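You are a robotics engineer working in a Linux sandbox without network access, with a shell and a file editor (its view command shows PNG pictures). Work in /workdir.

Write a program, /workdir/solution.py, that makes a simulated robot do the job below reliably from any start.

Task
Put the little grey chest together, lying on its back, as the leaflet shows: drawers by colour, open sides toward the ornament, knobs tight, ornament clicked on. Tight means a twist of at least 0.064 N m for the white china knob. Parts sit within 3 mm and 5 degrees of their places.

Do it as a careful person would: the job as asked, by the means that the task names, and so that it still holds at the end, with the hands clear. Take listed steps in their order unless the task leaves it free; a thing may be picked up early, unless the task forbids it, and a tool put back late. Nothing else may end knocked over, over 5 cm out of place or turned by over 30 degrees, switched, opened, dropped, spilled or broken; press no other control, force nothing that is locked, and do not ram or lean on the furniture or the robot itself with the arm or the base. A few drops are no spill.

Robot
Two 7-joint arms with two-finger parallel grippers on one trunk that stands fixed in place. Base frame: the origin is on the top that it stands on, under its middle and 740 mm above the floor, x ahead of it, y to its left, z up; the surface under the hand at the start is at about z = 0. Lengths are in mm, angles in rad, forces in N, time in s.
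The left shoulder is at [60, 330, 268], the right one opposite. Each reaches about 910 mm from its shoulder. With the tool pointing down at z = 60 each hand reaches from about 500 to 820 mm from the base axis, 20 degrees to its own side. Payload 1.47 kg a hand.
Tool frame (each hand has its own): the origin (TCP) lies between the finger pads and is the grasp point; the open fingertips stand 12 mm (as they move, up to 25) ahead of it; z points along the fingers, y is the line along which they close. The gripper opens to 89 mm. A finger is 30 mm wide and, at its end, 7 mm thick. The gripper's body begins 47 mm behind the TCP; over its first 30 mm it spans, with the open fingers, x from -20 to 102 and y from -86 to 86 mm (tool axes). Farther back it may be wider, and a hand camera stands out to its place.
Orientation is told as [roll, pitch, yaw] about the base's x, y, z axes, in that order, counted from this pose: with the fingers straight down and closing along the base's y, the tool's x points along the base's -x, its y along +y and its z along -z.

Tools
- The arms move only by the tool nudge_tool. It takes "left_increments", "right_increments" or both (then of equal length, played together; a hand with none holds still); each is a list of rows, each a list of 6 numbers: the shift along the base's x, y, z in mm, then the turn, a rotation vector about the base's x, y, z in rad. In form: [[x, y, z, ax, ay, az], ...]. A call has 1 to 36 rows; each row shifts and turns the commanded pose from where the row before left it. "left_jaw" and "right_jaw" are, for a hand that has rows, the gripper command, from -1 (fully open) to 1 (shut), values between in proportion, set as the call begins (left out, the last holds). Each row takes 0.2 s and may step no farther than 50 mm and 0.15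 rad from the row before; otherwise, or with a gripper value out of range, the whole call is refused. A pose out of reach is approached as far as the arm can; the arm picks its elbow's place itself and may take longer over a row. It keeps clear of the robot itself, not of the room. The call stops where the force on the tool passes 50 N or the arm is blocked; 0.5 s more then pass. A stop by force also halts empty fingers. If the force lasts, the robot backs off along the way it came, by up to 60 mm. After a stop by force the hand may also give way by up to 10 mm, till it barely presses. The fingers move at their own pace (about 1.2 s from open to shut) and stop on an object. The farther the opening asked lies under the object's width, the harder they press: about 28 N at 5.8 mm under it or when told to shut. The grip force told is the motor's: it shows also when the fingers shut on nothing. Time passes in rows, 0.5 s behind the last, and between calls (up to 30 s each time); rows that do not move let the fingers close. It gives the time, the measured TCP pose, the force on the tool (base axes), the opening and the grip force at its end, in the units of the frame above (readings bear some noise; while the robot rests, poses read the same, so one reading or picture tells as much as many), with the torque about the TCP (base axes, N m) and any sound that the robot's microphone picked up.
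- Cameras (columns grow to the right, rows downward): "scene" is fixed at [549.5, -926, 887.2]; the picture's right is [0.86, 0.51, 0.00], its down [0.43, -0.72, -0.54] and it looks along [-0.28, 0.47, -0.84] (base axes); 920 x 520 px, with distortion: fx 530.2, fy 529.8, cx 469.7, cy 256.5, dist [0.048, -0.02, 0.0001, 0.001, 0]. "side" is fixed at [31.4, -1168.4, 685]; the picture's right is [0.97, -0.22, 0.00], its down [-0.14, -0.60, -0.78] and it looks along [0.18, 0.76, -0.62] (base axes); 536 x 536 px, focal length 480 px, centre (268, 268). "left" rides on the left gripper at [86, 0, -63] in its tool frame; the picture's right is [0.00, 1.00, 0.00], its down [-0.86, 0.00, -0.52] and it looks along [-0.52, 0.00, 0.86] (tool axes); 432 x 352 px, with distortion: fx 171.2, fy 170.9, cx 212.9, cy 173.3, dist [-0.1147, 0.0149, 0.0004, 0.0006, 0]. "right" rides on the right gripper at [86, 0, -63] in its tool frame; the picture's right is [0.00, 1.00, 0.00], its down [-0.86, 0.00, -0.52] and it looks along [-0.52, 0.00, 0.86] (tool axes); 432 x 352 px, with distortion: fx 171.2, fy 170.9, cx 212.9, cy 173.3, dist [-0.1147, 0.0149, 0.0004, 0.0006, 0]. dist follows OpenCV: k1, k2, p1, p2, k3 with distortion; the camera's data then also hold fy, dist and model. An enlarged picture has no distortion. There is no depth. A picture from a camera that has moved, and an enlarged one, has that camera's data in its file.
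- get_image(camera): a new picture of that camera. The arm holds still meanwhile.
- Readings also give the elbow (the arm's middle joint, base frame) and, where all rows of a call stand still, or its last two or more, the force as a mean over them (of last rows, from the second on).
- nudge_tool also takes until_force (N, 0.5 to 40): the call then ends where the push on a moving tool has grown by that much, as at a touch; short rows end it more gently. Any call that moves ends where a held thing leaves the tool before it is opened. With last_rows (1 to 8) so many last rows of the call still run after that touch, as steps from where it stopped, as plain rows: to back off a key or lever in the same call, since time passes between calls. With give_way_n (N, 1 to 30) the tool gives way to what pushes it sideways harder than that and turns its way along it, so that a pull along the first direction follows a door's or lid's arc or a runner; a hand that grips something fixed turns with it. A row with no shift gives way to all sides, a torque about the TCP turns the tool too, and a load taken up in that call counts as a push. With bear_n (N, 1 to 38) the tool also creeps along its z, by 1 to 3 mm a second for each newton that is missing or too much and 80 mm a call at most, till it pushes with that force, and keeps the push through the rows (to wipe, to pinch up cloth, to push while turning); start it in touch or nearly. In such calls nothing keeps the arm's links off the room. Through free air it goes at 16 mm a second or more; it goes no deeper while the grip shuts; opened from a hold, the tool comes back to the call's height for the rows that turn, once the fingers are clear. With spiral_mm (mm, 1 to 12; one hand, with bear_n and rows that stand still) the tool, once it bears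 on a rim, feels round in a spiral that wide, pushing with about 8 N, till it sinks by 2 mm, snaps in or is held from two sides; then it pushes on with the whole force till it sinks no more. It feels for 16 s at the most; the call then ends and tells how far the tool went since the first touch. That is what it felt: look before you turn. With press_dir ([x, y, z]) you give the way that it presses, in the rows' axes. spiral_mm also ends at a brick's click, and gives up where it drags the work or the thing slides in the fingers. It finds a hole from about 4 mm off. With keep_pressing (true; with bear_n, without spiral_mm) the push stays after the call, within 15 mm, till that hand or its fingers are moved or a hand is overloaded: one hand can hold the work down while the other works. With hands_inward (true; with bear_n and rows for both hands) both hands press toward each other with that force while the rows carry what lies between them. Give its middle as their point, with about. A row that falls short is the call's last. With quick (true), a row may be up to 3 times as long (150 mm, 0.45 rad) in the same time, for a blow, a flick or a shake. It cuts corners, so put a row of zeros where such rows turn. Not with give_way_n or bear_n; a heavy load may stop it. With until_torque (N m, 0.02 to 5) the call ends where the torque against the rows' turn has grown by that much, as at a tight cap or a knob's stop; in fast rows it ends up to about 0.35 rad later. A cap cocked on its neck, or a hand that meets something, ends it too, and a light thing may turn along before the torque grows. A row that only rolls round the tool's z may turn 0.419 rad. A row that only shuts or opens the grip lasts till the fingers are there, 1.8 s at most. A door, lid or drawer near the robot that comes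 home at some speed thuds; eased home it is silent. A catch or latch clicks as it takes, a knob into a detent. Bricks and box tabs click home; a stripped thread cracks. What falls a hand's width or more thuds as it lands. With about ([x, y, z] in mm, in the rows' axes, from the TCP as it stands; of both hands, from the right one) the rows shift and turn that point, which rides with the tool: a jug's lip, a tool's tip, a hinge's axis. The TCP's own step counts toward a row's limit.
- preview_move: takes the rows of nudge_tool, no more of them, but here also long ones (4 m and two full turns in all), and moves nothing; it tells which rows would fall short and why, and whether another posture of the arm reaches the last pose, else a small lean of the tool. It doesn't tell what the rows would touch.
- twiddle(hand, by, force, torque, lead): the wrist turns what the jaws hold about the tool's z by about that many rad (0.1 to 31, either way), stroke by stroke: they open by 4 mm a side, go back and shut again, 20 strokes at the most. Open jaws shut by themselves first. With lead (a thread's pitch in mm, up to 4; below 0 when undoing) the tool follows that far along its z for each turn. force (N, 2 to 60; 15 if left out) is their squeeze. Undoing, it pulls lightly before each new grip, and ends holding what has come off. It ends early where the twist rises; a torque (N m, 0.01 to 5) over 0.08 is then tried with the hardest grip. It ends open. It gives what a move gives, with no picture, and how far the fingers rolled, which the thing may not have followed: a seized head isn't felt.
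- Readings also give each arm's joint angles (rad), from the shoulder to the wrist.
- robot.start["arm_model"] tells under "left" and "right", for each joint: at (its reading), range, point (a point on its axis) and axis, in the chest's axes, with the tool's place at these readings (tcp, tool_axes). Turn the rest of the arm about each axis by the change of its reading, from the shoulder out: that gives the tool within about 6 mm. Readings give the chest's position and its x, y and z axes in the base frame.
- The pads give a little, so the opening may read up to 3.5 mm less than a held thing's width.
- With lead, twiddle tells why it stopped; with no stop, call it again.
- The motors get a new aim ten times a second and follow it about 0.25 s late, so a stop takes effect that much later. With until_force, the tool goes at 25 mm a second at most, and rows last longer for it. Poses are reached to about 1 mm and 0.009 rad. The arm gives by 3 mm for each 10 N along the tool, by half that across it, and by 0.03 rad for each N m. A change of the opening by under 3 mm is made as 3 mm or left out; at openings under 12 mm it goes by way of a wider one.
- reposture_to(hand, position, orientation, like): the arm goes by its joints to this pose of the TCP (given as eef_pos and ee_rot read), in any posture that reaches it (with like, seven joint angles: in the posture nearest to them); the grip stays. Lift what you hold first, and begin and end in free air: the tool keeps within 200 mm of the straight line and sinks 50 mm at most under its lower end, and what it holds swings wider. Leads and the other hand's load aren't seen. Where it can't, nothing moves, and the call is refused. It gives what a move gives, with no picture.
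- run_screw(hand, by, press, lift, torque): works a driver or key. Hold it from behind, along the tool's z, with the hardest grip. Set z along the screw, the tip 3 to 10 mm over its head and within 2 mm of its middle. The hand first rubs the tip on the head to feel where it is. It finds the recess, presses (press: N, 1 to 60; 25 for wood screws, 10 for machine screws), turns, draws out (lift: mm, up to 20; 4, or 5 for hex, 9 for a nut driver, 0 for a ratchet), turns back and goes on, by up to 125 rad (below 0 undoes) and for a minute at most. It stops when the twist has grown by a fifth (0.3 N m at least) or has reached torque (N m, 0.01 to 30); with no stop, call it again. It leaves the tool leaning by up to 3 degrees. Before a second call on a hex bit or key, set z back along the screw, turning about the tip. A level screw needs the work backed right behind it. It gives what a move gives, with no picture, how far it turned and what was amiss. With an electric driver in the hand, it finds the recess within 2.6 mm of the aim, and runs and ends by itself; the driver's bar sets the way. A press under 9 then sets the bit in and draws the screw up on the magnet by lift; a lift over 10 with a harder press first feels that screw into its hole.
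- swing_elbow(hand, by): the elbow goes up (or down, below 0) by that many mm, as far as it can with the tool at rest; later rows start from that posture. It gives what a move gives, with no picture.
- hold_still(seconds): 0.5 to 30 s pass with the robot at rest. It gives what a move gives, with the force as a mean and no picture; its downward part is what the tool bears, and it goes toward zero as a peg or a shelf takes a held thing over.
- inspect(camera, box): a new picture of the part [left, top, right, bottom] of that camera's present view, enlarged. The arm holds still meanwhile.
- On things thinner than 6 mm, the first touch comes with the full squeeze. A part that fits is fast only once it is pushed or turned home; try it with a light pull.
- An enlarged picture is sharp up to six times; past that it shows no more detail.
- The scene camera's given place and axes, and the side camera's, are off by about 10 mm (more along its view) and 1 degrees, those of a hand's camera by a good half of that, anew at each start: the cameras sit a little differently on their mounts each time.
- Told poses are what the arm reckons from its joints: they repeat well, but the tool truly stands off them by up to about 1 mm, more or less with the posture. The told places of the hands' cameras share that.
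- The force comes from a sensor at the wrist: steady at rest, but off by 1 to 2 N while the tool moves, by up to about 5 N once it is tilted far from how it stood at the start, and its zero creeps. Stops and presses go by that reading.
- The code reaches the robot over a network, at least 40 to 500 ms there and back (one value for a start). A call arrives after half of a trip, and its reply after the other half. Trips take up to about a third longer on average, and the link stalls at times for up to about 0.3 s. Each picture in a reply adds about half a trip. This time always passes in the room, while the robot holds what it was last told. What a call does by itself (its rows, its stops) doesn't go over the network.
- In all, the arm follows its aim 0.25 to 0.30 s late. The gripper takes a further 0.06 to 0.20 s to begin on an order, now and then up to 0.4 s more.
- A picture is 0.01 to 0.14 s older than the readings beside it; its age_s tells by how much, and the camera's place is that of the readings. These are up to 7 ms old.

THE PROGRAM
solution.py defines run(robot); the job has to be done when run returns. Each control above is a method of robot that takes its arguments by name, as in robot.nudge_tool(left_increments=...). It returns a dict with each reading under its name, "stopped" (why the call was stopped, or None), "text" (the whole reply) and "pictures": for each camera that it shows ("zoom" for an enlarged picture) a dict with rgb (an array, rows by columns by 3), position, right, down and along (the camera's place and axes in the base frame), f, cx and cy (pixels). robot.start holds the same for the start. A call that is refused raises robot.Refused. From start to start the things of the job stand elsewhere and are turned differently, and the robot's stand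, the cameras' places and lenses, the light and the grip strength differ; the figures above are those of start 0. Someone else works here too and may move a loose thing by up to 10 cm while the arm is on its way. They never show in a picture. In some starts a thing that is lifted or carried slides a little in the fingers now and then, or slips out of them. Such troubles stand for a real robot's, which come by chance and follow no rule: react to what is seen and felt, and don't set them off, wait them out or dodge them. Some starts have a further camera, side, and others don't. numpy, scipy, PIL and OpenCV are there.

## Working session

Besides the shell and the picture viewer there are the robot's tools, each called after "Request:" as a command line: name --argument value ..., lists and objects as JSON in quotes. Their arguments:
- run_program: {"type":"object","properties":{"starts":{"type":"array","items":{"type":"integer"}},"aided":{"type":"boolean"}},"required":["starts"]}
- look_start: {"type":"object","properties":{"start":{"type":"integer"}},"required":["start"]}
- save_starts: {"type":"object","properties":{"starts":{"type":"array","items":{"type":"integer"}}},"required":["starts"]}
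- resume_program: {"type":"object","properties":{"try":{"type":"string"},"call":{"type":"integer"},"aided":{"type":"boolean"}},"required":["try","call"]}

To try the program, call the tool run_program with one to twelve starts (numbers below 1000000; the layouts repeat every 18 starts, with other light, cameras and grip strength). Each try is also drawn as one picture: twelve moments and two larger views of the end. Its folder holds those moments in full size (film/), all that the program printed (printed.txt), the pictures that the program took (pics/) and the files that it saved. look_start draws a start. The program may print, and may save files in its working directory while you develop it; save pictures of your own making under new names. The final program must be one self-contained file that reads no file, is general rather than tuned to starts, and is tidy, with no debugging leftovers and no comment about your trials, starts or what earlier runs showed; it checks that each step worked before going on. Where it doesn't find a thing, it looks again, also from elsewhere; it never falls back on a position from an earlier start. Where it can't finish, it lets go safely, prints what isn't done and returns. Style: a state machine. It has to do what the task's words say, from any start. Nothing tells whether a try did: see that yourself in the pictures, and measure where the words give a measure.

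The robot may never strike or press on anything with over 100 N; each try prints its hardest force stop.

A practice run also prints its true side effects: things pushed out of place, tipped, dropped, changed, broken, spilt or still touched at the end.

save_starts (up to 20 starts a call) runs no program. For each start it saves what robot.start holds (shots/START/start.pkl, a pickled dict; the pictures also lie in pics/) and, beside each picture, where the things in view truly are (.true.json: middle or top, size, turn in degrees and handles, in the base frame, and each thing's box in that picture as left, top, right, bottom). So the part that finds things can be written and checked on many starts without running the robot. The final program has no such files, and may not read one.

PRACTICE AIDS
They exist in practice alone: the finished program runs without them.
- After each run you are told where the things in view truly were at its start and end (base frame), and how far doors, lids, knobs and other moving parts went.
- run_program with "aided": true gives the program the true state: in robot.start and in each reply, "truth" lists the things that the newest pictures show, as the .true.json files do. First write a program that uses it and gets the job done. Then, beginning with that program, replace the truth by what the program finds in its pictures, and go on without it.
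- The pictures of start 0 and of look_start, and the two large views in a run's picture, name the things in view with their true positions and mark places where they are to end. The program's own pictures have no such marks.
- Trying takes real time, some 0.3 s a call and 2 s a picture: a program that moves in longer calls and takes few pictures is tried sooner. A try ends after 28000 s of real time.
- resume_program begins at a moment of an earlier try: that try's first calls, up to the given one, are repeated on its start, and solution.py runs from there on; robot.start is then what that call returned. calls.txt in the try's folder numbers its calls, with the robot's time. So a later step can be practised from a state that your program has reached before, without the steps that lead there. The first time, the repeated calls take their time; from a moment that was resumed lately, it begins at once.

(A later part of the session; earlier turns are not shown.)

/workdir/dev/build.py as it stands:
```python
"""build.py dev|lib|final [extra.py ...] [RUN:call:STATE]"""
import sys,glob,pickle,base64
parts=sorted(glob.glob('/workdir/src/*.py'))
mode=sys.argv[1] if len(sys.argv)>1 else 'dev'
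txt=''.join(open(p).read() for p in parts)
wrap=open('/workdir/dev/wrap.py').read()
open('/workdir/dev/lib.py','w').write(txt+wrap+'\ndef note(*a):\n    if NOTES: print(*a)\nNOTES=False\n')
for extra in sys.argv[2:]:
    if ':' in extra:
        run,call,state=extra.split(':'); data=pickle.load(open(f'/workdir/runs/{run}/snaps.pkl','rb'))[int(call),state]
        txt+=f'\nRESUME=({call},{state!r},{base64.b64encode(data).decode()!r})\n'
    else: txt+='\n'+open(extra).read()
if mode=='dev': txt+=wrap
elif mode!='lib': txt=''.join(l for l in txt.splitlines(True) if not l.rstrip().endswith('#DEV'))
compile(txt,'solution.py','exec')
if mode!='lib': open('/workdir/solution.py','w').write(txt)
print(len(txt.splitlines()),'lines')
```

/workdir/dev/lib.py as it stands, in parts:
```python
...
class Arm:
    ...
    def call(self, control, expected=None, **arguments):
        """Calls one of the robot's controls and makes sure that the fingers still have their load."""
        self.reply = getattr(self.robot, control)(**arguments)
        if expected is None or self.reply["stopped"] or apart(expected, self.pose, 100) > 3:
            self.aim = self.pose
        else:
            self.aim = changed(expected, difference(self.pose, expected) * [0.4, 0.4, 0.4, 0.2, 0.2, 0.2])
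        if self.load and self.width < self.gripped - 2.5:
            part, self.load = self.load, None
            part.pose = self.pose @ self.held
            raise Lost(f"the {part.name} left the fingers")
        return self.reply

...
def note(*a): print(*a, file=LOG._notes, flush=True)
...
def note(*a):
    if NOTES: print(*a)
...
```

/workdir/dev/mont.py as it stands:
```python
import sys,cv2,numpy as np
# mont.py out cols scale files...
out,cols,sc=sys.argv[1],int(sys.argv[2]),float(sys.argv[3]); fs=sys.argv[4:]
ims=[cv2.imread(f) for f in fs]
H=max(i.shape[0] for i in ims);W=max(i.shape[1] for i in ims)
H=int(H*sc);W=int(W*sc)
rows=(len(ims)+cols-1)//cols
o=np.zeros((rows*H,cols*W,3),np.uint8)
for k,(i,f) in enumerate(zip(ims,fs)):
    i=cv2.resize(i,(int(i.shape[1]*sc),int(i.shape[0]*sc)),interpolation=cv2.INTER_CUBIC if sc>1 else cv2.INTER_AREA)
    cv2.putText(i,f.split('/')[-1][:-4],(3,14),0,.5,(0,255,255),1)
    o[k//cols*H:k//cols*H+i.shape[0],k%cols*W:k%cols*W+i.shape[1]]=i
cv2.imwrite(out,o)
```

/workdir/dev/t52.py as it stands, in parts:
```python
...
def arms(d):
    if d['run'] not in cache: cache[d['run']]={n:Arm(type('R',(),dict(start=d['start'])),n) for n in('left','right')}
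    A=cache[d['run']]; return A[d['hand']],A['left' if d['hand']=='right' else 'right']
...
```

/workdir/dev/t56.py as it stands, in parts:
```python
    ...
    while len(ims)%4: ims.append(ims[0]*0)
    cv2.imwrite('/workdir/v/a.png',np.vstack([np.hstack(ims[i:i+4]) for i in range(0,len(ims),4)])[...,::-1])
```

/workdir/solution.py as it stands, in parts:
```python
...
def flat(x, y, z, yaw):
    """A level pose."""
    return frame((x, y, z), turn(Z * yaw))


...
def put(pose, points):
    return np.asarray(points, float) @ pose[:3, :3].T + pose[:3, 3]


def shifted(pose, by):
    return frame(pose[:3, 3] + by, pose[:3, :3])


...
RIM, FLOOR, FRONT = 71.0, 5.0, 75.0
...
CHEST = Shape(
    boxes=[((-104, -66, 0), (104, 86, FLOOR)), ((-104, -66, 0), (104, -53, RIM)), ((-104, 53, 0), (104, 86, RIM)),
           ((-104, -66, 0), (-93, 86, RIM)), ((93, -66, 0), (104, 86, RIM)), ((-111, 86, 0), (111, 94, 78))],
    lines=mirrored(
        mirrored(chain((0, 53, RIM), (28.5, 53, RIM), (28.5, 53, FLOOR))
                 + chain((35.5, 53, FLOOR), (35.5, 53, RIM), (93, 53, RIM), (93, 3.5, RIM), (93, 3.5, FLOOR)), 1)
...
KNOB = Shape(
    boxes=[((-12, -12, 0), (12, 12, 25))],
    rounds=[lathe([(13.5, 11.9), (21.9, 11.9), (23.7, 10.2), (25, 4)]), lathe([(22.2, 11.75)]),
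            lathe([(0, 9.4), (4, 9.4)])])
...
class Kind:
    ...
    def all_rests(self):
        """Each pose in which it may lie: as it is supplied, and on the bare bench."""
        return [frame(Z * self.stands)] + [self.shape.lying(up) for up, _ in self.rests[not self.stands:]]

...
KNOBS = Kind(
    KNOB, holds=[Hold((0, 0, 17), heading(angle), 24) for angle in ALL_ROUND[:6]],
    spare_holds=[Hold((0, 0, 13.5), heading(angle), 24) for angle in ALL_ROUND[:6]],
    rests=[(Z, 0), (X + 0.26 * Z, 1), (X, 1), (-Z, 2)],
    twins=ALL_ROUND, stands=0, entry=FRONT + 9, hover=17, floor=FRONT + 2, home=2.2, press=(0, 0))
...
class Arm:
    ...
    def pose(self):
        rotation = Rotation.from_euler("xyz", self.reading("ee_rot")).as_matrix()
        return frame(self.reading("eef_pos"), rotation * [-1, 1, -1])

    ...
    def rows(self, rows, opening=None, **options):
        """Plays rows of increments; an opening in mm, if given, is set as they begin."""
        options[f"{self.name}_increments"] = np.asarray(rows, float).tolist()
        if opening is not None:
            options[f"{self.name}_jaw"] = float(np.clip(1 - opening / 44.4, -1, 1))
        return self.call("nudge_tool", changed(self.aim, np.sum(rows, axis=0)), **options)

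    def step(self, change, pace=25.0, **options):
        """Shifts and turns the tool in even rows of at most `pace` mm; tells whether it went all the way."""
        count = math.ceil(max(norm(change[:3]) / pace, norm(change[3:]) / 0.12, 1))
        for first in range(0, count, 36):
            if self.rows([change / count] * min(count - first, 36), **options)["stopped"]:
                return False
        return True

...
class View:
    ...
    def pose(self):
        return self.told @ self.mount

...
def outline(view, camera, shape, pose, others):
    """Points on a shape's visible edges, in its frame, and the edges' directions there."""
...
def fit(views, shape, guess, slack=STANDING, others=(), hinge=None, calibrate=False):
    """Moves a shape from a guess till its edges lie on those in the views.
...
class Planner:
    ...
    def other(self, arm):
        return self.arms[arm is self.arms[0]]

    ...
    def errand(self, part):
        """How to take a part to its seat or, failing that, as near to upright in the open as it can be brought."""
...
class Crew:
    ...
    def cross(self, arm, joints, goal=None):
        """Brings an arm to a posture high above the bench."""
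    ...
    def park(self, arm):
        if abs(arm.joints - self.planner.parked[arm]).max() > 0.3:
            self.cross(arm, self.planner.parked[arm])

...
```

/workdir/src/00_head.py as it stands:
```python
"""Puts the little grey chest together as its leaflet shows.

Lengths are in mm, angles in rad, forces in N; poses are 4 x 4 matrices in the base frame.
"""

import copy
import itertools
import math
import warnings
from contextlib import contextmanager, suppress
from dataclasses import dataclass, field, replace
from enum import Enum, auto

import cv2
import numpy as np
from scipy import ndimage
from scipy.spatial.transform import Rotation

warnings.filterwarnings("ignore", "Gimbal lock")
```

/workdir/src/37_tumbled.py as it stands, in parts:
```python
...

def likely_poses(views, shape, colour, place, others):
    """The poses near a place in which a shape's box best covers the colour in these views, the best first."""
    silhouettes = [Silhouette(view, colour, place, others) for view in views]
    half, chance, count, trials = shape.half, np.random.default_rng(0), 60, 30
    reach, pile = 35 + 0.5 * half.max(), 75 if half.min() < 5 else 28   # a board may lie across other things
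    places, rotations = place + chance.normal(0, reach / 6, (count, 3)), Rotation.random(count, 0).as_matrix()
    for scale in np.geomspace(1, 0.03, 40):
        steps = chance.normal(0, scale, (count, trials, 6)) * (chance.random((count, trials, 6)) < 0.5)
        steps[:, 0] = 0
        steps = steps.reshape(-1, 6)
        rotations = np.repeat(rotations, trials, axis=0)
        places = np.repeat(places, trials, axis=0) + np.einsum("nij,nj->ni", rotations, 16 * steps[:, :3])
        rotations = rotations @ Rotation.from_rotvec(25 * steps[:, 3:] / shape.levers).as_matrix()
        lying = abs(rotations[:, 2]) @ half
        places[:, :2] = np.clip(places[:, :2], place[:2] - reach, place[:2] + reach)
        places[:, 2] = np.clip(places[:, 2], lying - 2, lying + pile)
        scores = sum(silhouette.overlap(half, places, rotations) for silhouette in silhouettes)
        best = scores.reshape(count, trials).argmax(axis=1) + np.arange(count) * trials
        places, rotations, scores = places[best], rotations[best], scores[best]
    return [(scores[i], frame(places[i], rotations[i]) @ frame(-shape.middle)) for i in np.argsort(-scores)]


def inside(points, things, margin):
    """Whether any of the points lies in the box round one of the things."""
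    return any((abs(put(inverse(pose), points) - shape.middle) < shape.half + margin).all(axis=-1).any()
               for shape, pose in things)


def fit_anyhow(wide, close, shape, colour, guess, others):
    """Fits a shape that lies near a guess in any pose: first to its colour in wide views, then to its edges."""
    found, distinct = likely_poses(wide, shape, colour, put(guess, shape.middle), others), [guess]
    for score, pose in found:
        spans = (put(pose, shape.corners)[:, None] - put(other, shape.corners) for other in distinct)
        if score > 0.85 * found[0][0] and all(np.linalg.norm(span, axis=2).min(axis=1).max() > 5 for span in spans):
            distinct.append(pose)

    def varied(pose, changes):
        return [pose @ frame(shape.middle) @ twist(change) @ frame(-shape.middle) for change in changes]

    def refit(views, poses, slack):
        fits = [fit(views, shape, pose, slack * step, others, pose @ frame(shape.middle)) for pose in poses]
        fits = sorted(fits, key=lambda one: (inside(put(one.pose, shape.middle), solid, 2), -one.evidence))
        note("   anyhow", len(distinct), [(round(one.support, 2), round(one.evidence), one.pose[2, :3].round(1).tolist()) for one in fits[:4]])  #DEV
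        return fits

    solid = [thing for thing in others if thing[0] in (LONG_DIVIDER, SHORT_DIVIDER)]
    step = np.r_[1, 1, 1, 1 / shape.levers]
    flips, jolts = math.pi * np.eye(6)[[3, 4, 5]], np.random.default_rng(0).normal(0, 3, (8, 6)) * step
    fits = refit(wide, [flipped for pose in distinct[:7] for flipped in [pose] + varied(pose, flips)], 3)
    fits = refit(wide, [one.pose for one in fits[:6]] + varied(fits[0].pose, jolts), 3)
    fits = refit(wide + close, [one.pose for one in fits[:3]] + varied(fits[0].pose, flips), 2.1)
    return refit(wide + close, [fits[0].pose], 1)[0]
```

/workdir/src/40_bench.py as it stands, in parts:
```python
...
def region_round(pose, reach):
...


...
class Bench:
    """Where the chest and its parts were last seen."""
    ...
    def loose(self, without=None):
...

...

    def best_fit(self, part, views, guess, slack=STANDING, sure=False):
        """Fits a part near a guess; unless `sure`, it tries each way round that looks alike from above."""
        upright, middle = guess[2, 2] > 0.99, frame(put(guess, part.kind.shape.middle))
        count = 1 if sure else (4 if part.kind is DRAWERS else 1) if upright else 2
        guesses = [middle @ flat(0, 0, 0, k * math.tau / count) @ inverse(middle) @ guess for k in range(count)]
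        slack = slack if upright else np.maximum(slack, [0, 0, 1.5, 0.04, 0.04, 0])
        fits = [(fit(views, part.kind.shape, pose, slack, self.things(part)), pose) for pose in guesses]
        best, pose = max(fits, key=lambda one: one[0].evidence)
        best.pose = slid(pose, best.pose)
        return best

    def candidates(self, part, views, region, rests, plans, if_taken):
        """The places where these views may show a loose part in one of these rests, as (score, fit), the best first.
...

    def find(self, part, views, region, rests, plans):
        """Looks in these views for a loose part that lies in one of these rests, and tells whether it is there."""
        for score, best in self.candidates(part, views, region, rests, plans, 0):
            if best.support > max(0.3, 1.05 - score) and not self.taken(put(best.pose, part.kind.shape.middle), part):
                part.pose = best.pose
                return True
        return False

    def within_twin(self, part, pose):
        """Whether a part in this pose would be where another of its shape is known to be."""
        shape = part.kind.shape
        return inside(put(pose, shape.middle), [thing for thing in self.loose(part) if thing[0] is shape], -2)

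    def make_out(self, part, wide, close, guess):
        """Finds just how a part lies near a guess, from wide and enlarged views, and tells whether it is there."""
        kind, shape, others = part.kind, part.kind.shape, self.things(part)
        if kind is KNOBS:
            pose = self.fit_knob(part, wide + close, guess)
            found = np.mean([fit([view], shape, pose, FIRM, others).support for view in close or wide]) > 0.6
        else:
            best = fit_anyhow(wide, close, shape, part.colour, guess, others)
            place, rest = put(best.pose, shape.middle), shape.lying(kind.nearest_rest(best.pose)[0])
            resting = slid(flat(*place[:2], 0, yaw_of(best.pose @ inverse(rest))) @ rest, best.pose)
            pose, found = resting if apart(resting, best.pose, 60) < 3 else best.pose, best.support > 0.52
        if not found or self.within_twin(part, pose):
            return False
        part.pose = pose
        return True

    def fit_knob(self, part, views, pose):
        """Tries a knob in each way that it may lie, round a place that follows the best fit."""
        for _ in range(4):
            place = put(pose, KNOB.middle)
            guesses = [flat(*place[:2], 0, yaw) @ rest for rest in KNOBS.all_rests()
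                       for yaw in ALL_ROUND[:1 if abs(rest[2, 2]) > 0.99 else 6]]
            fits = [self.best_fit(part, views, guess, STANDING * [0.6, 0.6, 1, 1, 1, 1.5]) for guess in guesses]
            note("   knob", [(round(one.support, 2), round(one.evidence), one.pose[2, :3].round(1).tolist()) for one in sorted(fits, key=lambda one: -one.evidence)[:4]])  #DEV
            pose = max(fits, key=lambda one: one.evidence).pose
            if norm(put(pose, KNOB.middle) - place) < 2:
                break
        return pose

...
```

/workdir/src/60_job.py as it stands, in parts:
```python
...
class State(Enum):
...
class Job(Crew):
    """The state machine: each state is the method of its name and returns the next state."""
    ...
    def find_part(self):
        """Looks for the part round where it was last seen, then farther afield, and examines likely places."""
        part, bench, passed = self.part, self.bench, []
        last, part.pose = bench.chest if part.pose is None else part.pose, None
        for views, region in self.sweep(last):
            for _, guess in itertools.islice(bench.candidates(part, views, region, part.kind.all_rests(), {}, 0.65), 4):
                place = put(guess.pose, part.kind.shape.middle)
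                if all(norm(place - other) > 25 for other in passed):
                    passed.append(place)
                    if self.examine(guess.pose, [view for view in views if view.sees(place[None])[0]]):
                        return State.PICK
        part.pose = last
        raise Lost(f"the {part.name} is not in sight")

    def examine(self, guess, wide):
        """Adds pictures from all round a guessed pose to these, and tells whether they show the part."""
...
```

```bash
cd /workdir; ls runs/030_start96; ls runs/030_start96/pics | tail -n 4; cat start0/pics/000_scene.json | head -c 600; echo; cat > dev/ends.py <<'EOF'
"""ends.py PREFIX : crops of the last film frame round the chest -> v/a.png"""
import sys,glob,json,cv2,numpy as np,re
ims=[]
for run in sorted(glob.glob(f'/workdir/runs/{sys.argv[1]}_start*'),key=lambda s:int(s.split('start')[1])):
    f=sorted(glob.glob(run+'/film/*.png'))[-1]; im=cv2.imread(f)
    h=cv2.cvtColor(im,cv2.COLOR_BGR2HSV).astype(int); first=cv2.imread(sorted(glob.glob(run+'/film/*.png'))[3]).astype(int)
    d=(abs(im.astype(int)-first).max(axis=2)>35)&(h[...,1]>90)&(h[...,2]>70)&((h[...,0]>35)&(h[...,0]<172))
    s=cv2.GaussianBlur(d.astype(np.float32),(0,0),18); y,x=np.unravel_index(s.argmax(),s.shape)
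    c=cv2.resize(cv2.getRectSubPix(im,(150,140),(float(x),float(y))),None,fx=2.1,fy=2.1,interpolation=cv2.INTER_CUBIC)
    cv2.putText(c,run.split('start')[1],(4,20),0,.7,(0,255,255),2); ims.append(c)
while len(ims)%4: ims.append(ims[0]*0)
cv2.imwrite('/workdir/v/a.png',np.vstack([np.hstack(ims[i:i+4]) for i in range(0,len(ims),4)]))
EOF
python dev/ends.py 030
```

```text
calls.txt
film
film.png
pics
printed.txt
solution.py
890_zoom.json
890_zoom.png
891_zoom.json
891_zoom.png
{"position": [549.5, -926.0, 887.2], "right": [0.8576, 0.5143, 0.0], "down": [0.4318, -0.72, -0.5433], "along": [-0.2795, 0.4659, -0.8395], "f": 530.2, "cx": 469.7, "cy": 256.5, "fy": 529.8, "dist": [0.048, -0.02, 0.0001, 0.001, 0], "model": "radial", "age_s": 0.036}
```

View /workdir/v/a.png

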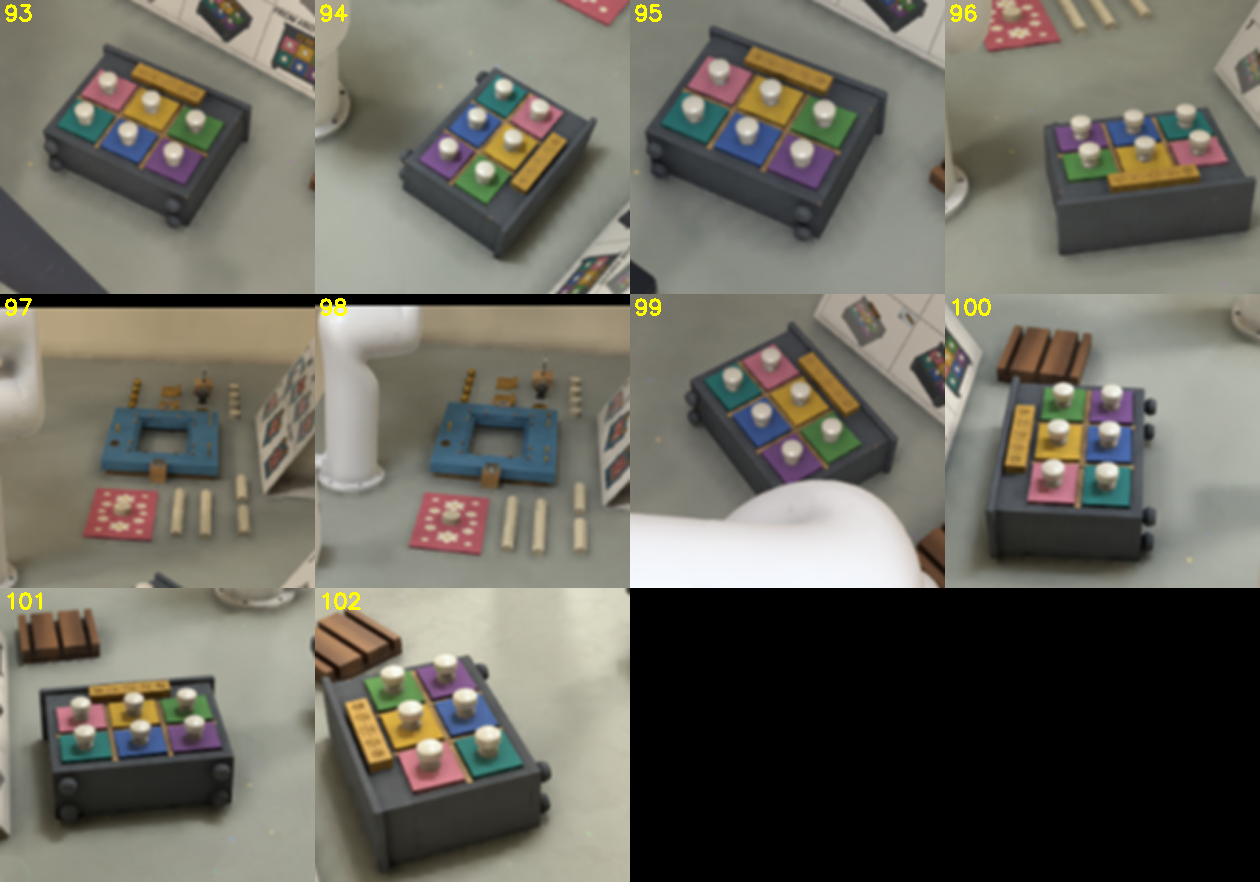

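View /workdir/runs/030_start96/film.png

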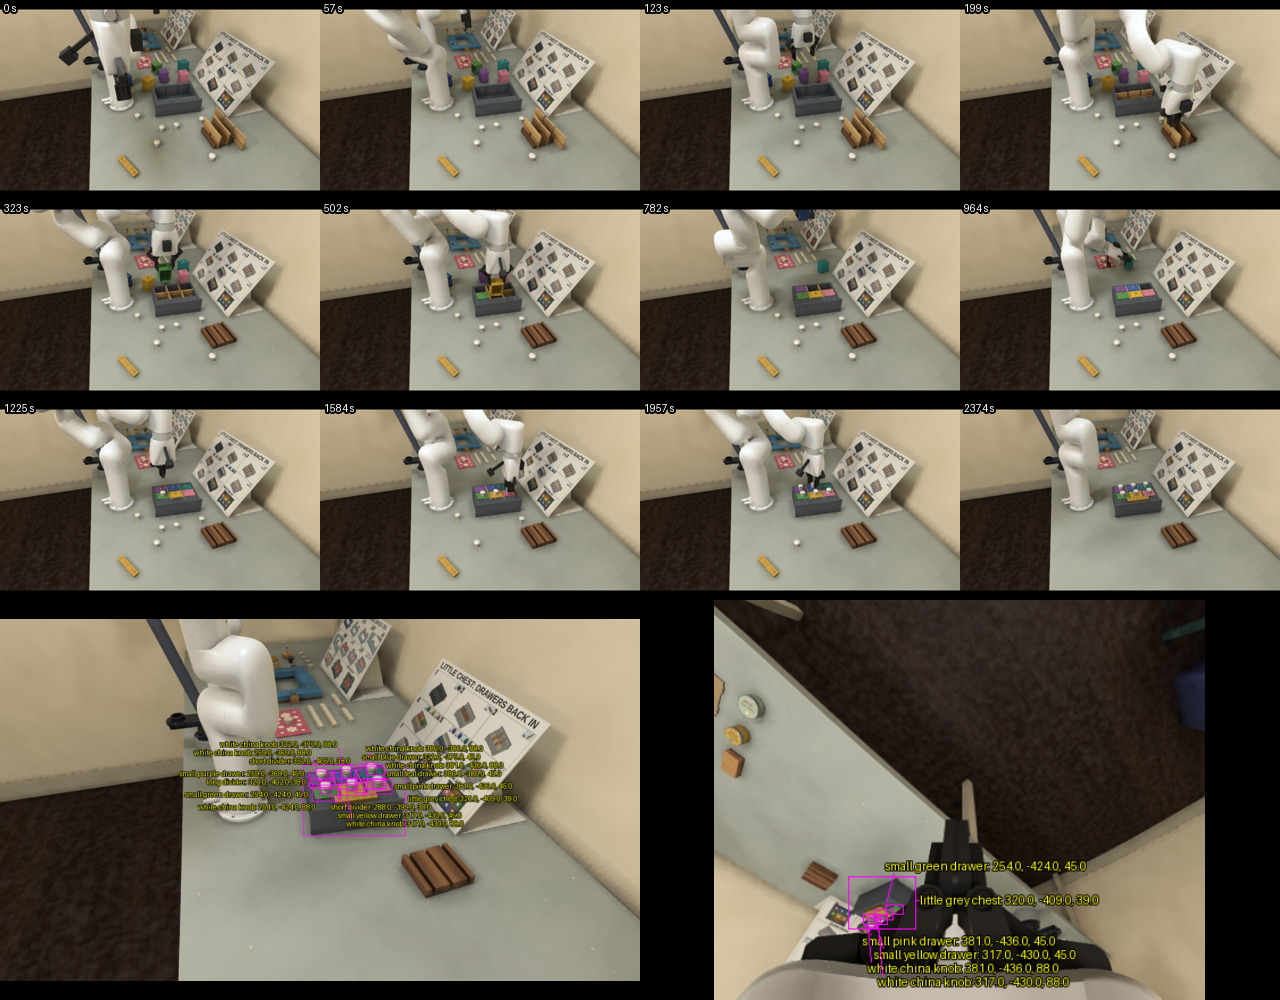

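```bash
cd /workdir; python dev/mont.py v/a.png 2 0.75 $(ls runs/030_start97/film/*.png | tail -n 1) $(ls runs/030_start98/film/*.png | tail -n 1); awk '{t=$0} NR>=395 && NR<=470 {print substr($0,1,150)}' runs/030_start96/calls.txt | head -n 12; grep -c . runs/030_start96/calls.txt; grep -n -i "thud\|sound\|snap" runs/030_start96/calls.txt | cut -c1-200 | head
```

```text
395 763.1 s preview_move
396 766.4 s nudge_tool
397 768.0 s nudge_tool
398 769.7 s nudge_tool
399 772.7 s reposture_to
400 775.6 s reposture_to
401 775.8 s preview_move
402 776.7 s nudge_tool
403 779.5 s nudge_tool
404 781.9 s nudge_tool
405 784.0 s nudge_tool
406 785.3 s nudge_tool
841
```

View /workdir/v/a.png

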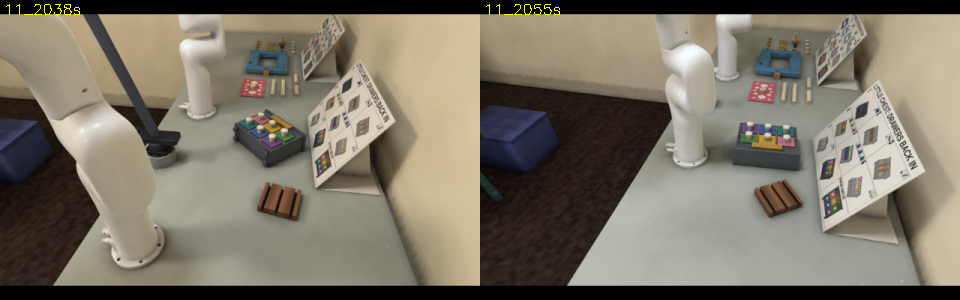

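```bash
cd /workdir; awk '$2>780 && $2<1230 && ($4=="get_image"||$4=="inspect") {printf "%s:%s:%s ", $1,int($2),substr($4,1,1)}' runs/030_start96/calls.txt; echo; ls runs/030_start96/pics/*.png | sed 's/.*\///; s/.png//' | sort -n | awk -F_ '$1>400 && $1<620' | tr '\n' ' '; echo; cat runs/030_start96/pics/890_zoom.json | head -c 500
```

```text
415:803:g 416:803:g 418:808:g 419:808:i 434:838:g 435:838:i 443:854:g 445:857:g 448:864:g 449:864:i 451:867:g 452:867:i 454:870:g 455:870:i 457:876:g 458:877:i 464:899:g 465:899:i 485:938:g 486:938:i 506:979:g 507:980:i 515:996:g 516:997:g 518:1001:g 519:1002:i 535:1035:g 536:1036:i 545:1051:g 546:1051:g 548:1055:g 549:1055:i 
409_right 412_right 420_left 421_zoom 423_left 424_zoom 426_left 427_zoom 429_left 430_zoom 437_left 438_zoom 466_right 467_right 469_right 470_zoom 486_right 487_zoom 495_right 497_right 500_right 501_zoom 503_right 504_zoom 507_right 508_zoom 510_right 511_zoom 517_right 518_zoom 539_right 540_zoom 561_right 562_zoom 570_right 571_right 573_right 574_zoom 591_right 592_zoom 601_right 602_right 604_right 605_zoom 
{"position": [396.2, -479.5, 182.5], "right": [-0.092, -0.9958, -0.0], "down": [-0.853, 0.0788, 0.516], "along": [-0.5138, 0.0476, -0.8566], "f": 542.6, "cx": 217.6, "cy": 259.7, "age_s": 0.036}
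```

```bash
cd /workdir; ls runs/030_start96/pics/*.png | sed 's/.*\///; s/.png//' | sort -n | awk -F_ '$1>330 && $1<=412 || $1>620' | tr '\n' ' '; P=runs/030_start96/pics; python dev/mont.py v/a.png 3 0.9 $P/409_right.png $P/412_right.png $P/420_left.png $P/423_left.png $P/437_left.png $P/466_right.png
```

```text
331_right 333_right 334_zoom 335_right 337_right 338_zoom 354_right 355_zoom 370_right 371_right 373_right 374_zoom 396_left 397_zoom 409_right 412_right 630_right 631_zoom 640_right 641_right 643_right 644_zoom 669_right 670_zoom 679_right 680_right 682_right 683_zoom 687_right 689_right 693_right 694_right 696_right 697_zoom 703_right 704_zoom 726_right 727_zoom 756_right 757_zoom 766_right 767_right 769_right 770_zoom 798_right 799_zoom 808_right 809_right 811_right 812_zoom 838_right 839_zoom 848_right 849_right 851_right 852_zoom 876_right 877_zoom 886_right 887_right 889_right 890_zoom 891_zoom 
```

View /workdir/v/a.png

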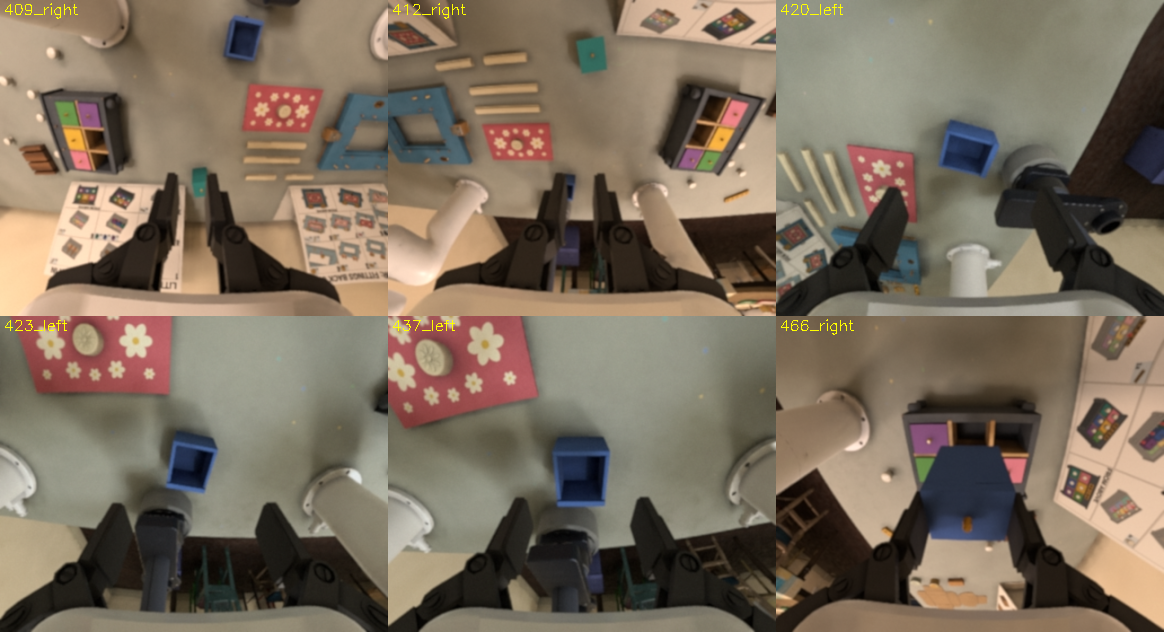

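```bash
cd /workdir; P=runs/030_start96/pics; python dev/mont.py v/a.png 3 0.9 $P/486_right.png $P/495_right.png $P/500_right.png $P/679_right.png $P/682_right.png $P/683_zoom.png
```

```text
(no output)
```

View /workdir/v/a.png

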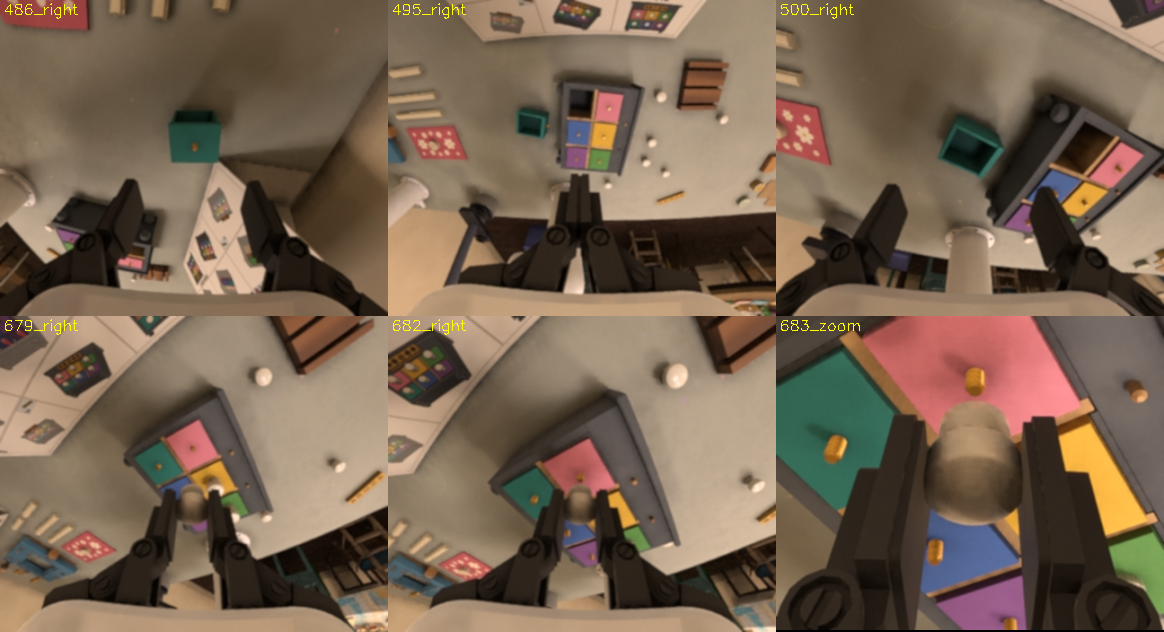

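```bash
cd /workdir; ls runs | sed 's/_start.*//' | uniq -c | tr -s ' ' | tr '\n' ';'; echo; grep -H "left the fingers" runs/0{16,17,18,19,20,21,22,26,27,29,30}_*/printed.txt 2>/dev/null | sed 's/runs\///; s/\/printed.txt//; s/ left the fingers//' | awk -F: '{print $2 ":" $3}' | sed 's/: the \(.*\) \([a-z]*\)$/ \2/' | sort | uniq -c; cat dev/slips.py | head -30; cat dev/p_stress.py | head -60
```

```text
 1 002; 1 003; 1 004; 1 005; 1 006; 1 007; 1 008; 1 009; 1 010; 1 011; 1 012; 1 013; 9 014; 9 015; 4 016; 1 017; 4 018; 2 019; 4 020; 1 021; 8 022; 8 023; 8 024; 8 025; 12 026; 10 027; 8 028; 10 029; 10 030;
      1 AIM: the ornament
      2 CARRY drawer
      2 PICK divider
     16 PICK drawer
      3 PULL_OUT: the ornament
      1 SET_ASIDE drawer
import json,glob,sys,re,numpy as np
for run in sorted(sum([glob.glob(f'/workdir/runs/{a}*') for a in sys.argv[1:]],[])):
    L=[json.loads(l) for l in open(run+'/log.jsonl')]; out=[]; g=None; ng=0; held=0
    for i,e in enumerate(L):
        r=e['reply']
        for a in('left','right'):
            if e['name']=='nudge_tool' and e['kw'].get(a+'_jaw',0)>=.999 and r.get(a+'_width',0)>3: g=(a,r['clock'],np.array(r[a+'_eef_pos']),r[a+'_width']); ng+=1
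        if g and g[0]+'_width' in r:
            a=g[0]
            if e['name']=='twiddle' or (e['name']=='nudge_tool' and e['kw'].get(a+'_jaw',1)<.99): held+=r['clock']-g[1]; g=None
            elif r[a+'_width']<g[3]-2.5:
                out.append(f"grasp#{ng} w{g[3]} t{r['clock']:.0f} dt{r['clock']-g[1]:.1f} heldsum{held:.0f} {e['name']} moved {(np.array(r[a+'_eef_pos'])-g[2]).round()} {r['stopped']} {[l for l in r['text'].splitlines() if 'heard' in l]}"); g=None
    print(run[-11:],ng,*out)
import random
WHICH = range(0, 9)
class StressJob(Job):
    """Drops each part once (or twice) on purpose."""
    def next(self):
        state = Job.next(self)
        if self.part is not None:
            i = self.bench.parts.index(self.part)
            if i > max(WHICH): self.part = None; return State.FINISH
            self.to_drop = (random.random() < (1 if i < 3 else 0.67)) if i in WHICH else 0
        return state
    def rise(self, arm):
        if arm.load and getattr(self, 'to_drop', 0):
            self.to_drop -= 1
            i = self.bench.parts.index(self.part)
            h = random.uniform(50, 170) if i >= 3 else random.uniform(80, 170)
            n = int(h // 14)
            arm.rows([[0, 0, 14, 0, 0, 0]] * n)
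            if i < 3:
                out = unit((arm.pose[:3, 3] - arm.base) * [1, 1, 0])
                side = np.r_[np.random.normal(0, 22, 2), 0] + out * random.uniform(0, 30)
                if random.random() < 0.6:
                    to = unit((self.bench.chest[:3, 3] * [0, 0.6, 0] + [150, 0, 0] - arm.pose[:3, 3]) * [1, 1, 0])
                    side = side + to * random.uniform(60, 130)
                arm.step(np.r_[side, 0, 0, 0], 14)
            side = (np.random.normal(0, 4, 2) if h > 110 else np.zeros(2))
            part, arm.load = arm.load, None
            arm.rows([[*side, 14, 0, 0, 0]] * 3, arm.width + 8)
            note('   DROP', self.part.name, round(h))
            arm.load = part
            arm.rows([[0] * 6] * 8, 0)
        Job.rise(self, arm)
_print = print
def print(*a, **k):
    if k or str(a[0]).startswith(('Not done', 'Trace', 'real', 'The chest')): _print(*a, **k)
def _run(robot):
    job = StressJob(robot); seed = int(abs(job.arms[0].pose[0, 3] * 1000 + job.arms[1].pose[1, 3] * 77)) % 100000; random.seed(seed); np.random.seed(seed)
    job.run()
```

```bash
cd /workdir; cp -r src dev/src_030; python - <<'EOF'
from dev.ed import *
sub('00_head.py','import itertools\n','import heapq\nimport itertools\n')
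sub('37_tumbled.py','def likely_poses(views, shape, colour, place, others):','def likely_poses(views, shape, colour, place, others, pile):')
sub('37_tumbled.py','''    reach, pile = 35 + 0.5 * half.max(), 75 if half.min() < 5 else 28   # a board may lie across other things
''','''    reach = 35 + 0.5 * half.max()
''')
sub('37_tumbled.py','''def fit_anyhow(wide, close, shape, colour, guess, others):
    """Fits a shape that lies near a guess in any pose: first to its colour in wide views, then to its edges."""
    found, distinct = likely_poses(wide, shape, colour, put(guess, shape.middle), others), [guess]
''','''def fit_anyhow(wide, close, shape, colour, guess, others, pile):
    """Fits a shape that lies near a guess in any pose: first to its colour in wide views, then to its edges.

    `pile` is how high above the bench other things may hold it.
    """
    found, distinct = likely_poses(wide, shape, colour, put(guess, shape.middle), others, pile), [guess]
''')
sub('40_bench.py','''    def best_fit(self, part''','''    def by_chest(self, place, margin):
        """Whether a place lies within so many mm of the chest's outline."""
        return inside(place * [1, 1, 0] + RIM / 2 * Z, [(CHEST, self.chest)], margin)

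    def best_fit(self, part''')
sub('40_bench.py','''    def find(self, part, views''','''    def leads(self, part, views, region, fallen):
        """The poses in which these views may show a lost part, the best first; a fallen one may lie on the chest."""
        rests, middle = part.kind.all_rests(), part.kind.shape.middle
        raised = [shifted(rest, FRONT * Z) for rest in rests if fallen]
        above = (one for one in self.candidates(part, views, region_round(self.chest, 180), raised, {}, 1)
                 if self.by_chest(put(one[1].pose, middle), 10))
        below = self.candidates(part, views, region, rests, {}, 0.65)
        return (best.pose for _, best in heapq.merge(above, below, key=lambda one: -one[0]))

    def find(self, part, views''')
sub('40_bench.py','''        return inside(put(pose, shape.middle), [thing for thing in self.loose(part) if thing[0] is shape], -2)
''','''        known = self.loose(part) + [(other.kind.shape, self.chest @ other.seat) for other in self.parts if other.seated]
        return inside(put(pose, shape.middle), [thing for thing in known if thing[0] is shape], -2)
''')
sub('40_bench.py','''            best = fit_anyhow(wide, close, shape, part.colour, guess, others)
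''','''            pile = 85 if self.by_chest(put(guess, shape.middle), 10) else 75 if shape.half.min() < 5 else 28
            best = fit_anyhow(wide, close, shape, part.colour, guess, others, pile)
''')
sub('40_bench.py','''        """Tries a knob in each way that it may lie, round a place that follows the best fit."""
''','''        """Tries a knob in each way that it may lie, round a place that follows the best fit."""
        level = FRONT if put(pose, KNOB.middle)[2] > FRONT else 0
''')
sub('40_bench.py','guesses = [flat(*place[:2], 0, yaw) @ rest for rest in KNOBS','guesses = [flat(*place[:2], level, yaw) @ rest for rest in KNOBS')
sub('60_job.py','''            for _, guess in itertools.islice(bench.candidates(part, views, region, part.kind.all_rests(), {}, 0.65), 4):
                place = put(guess.pose, part.kind.shape.middle)
''','''            for guess in itertools.islice(bench.leads(part, views, region, fallen=last[2, 3] > RIM / 2), 4):
                place = put(guess, part.kind.shape.middle)
''')
sub('60_job.py','if self.examine(guess.pose, [view','if self.examine(guess, [view')
EOF
cat > dev/p_stress3.py <<'EOF'
import random
PATIENCE = 9
class StressJob(Job):
    """Drops parts on purpose over the chest."""
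    def next(self):
        state = Job.next(self)
        if self.part is not None:
            i = self.bench.parts.index(self.part)
            if i > 8: self.part = None; return State.FINISH
            self.to_drop = random.random() < (self.p_div if i < 3 else 0.6)
        return state
    def carry(self):
        arm, reach = self.arm, self.errand.place
        if getattr(self, 'to_drop', 0):
            self.to_drop = 0
            self.park(self.planner.other(arm))
            self.cross(arm, reach.joints, reach.high)
            at = put(self.bench.chest, (random.uniform(-85, 85), random.uniform(-50, 65), 0))
            side = np.random.normal(0, 5, 2)
            arm.step(np.r_[at[:2] - arm.pose[:2, 3] - 2 * side, random.uniform(-30, 20), 0, 0, 0], 14)
            part, arm.load = arm.load, None
            arm.rows([[*side, 0, 0, 0, 0]] * 3, arm.width + 8)
            note('   DROP', self.part.name, at.round())
            arm.load = part
            arm.rows([[0] * 6] * 8, 0)
        return Job.carry(self)
_print = print
def print(*a, **k):
    if k or str(a[0]).startswith(('Not done', 'Trace', 'real', 'The chest')): _print(*a if k else (str(a[0])[:600 if 'Trace' in str(a[0]) else 50],) + a[1:], **k)
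def _run(robot):
    job = StressJob(robot); seed = int(abs(job.arms[0].pose[0, 3] * 1000 + job.arms[1].pose[1, 3] * 77)) % 100000; random.seed(seed); np.random.seed(seed)
    job.p_div = 0.2
    job.run()
EOF
awk 'length>120 && !/#DEV/' src/*.py; python dev/build.py dev dev/p_stress3.py
```

```text
2340 lines
```

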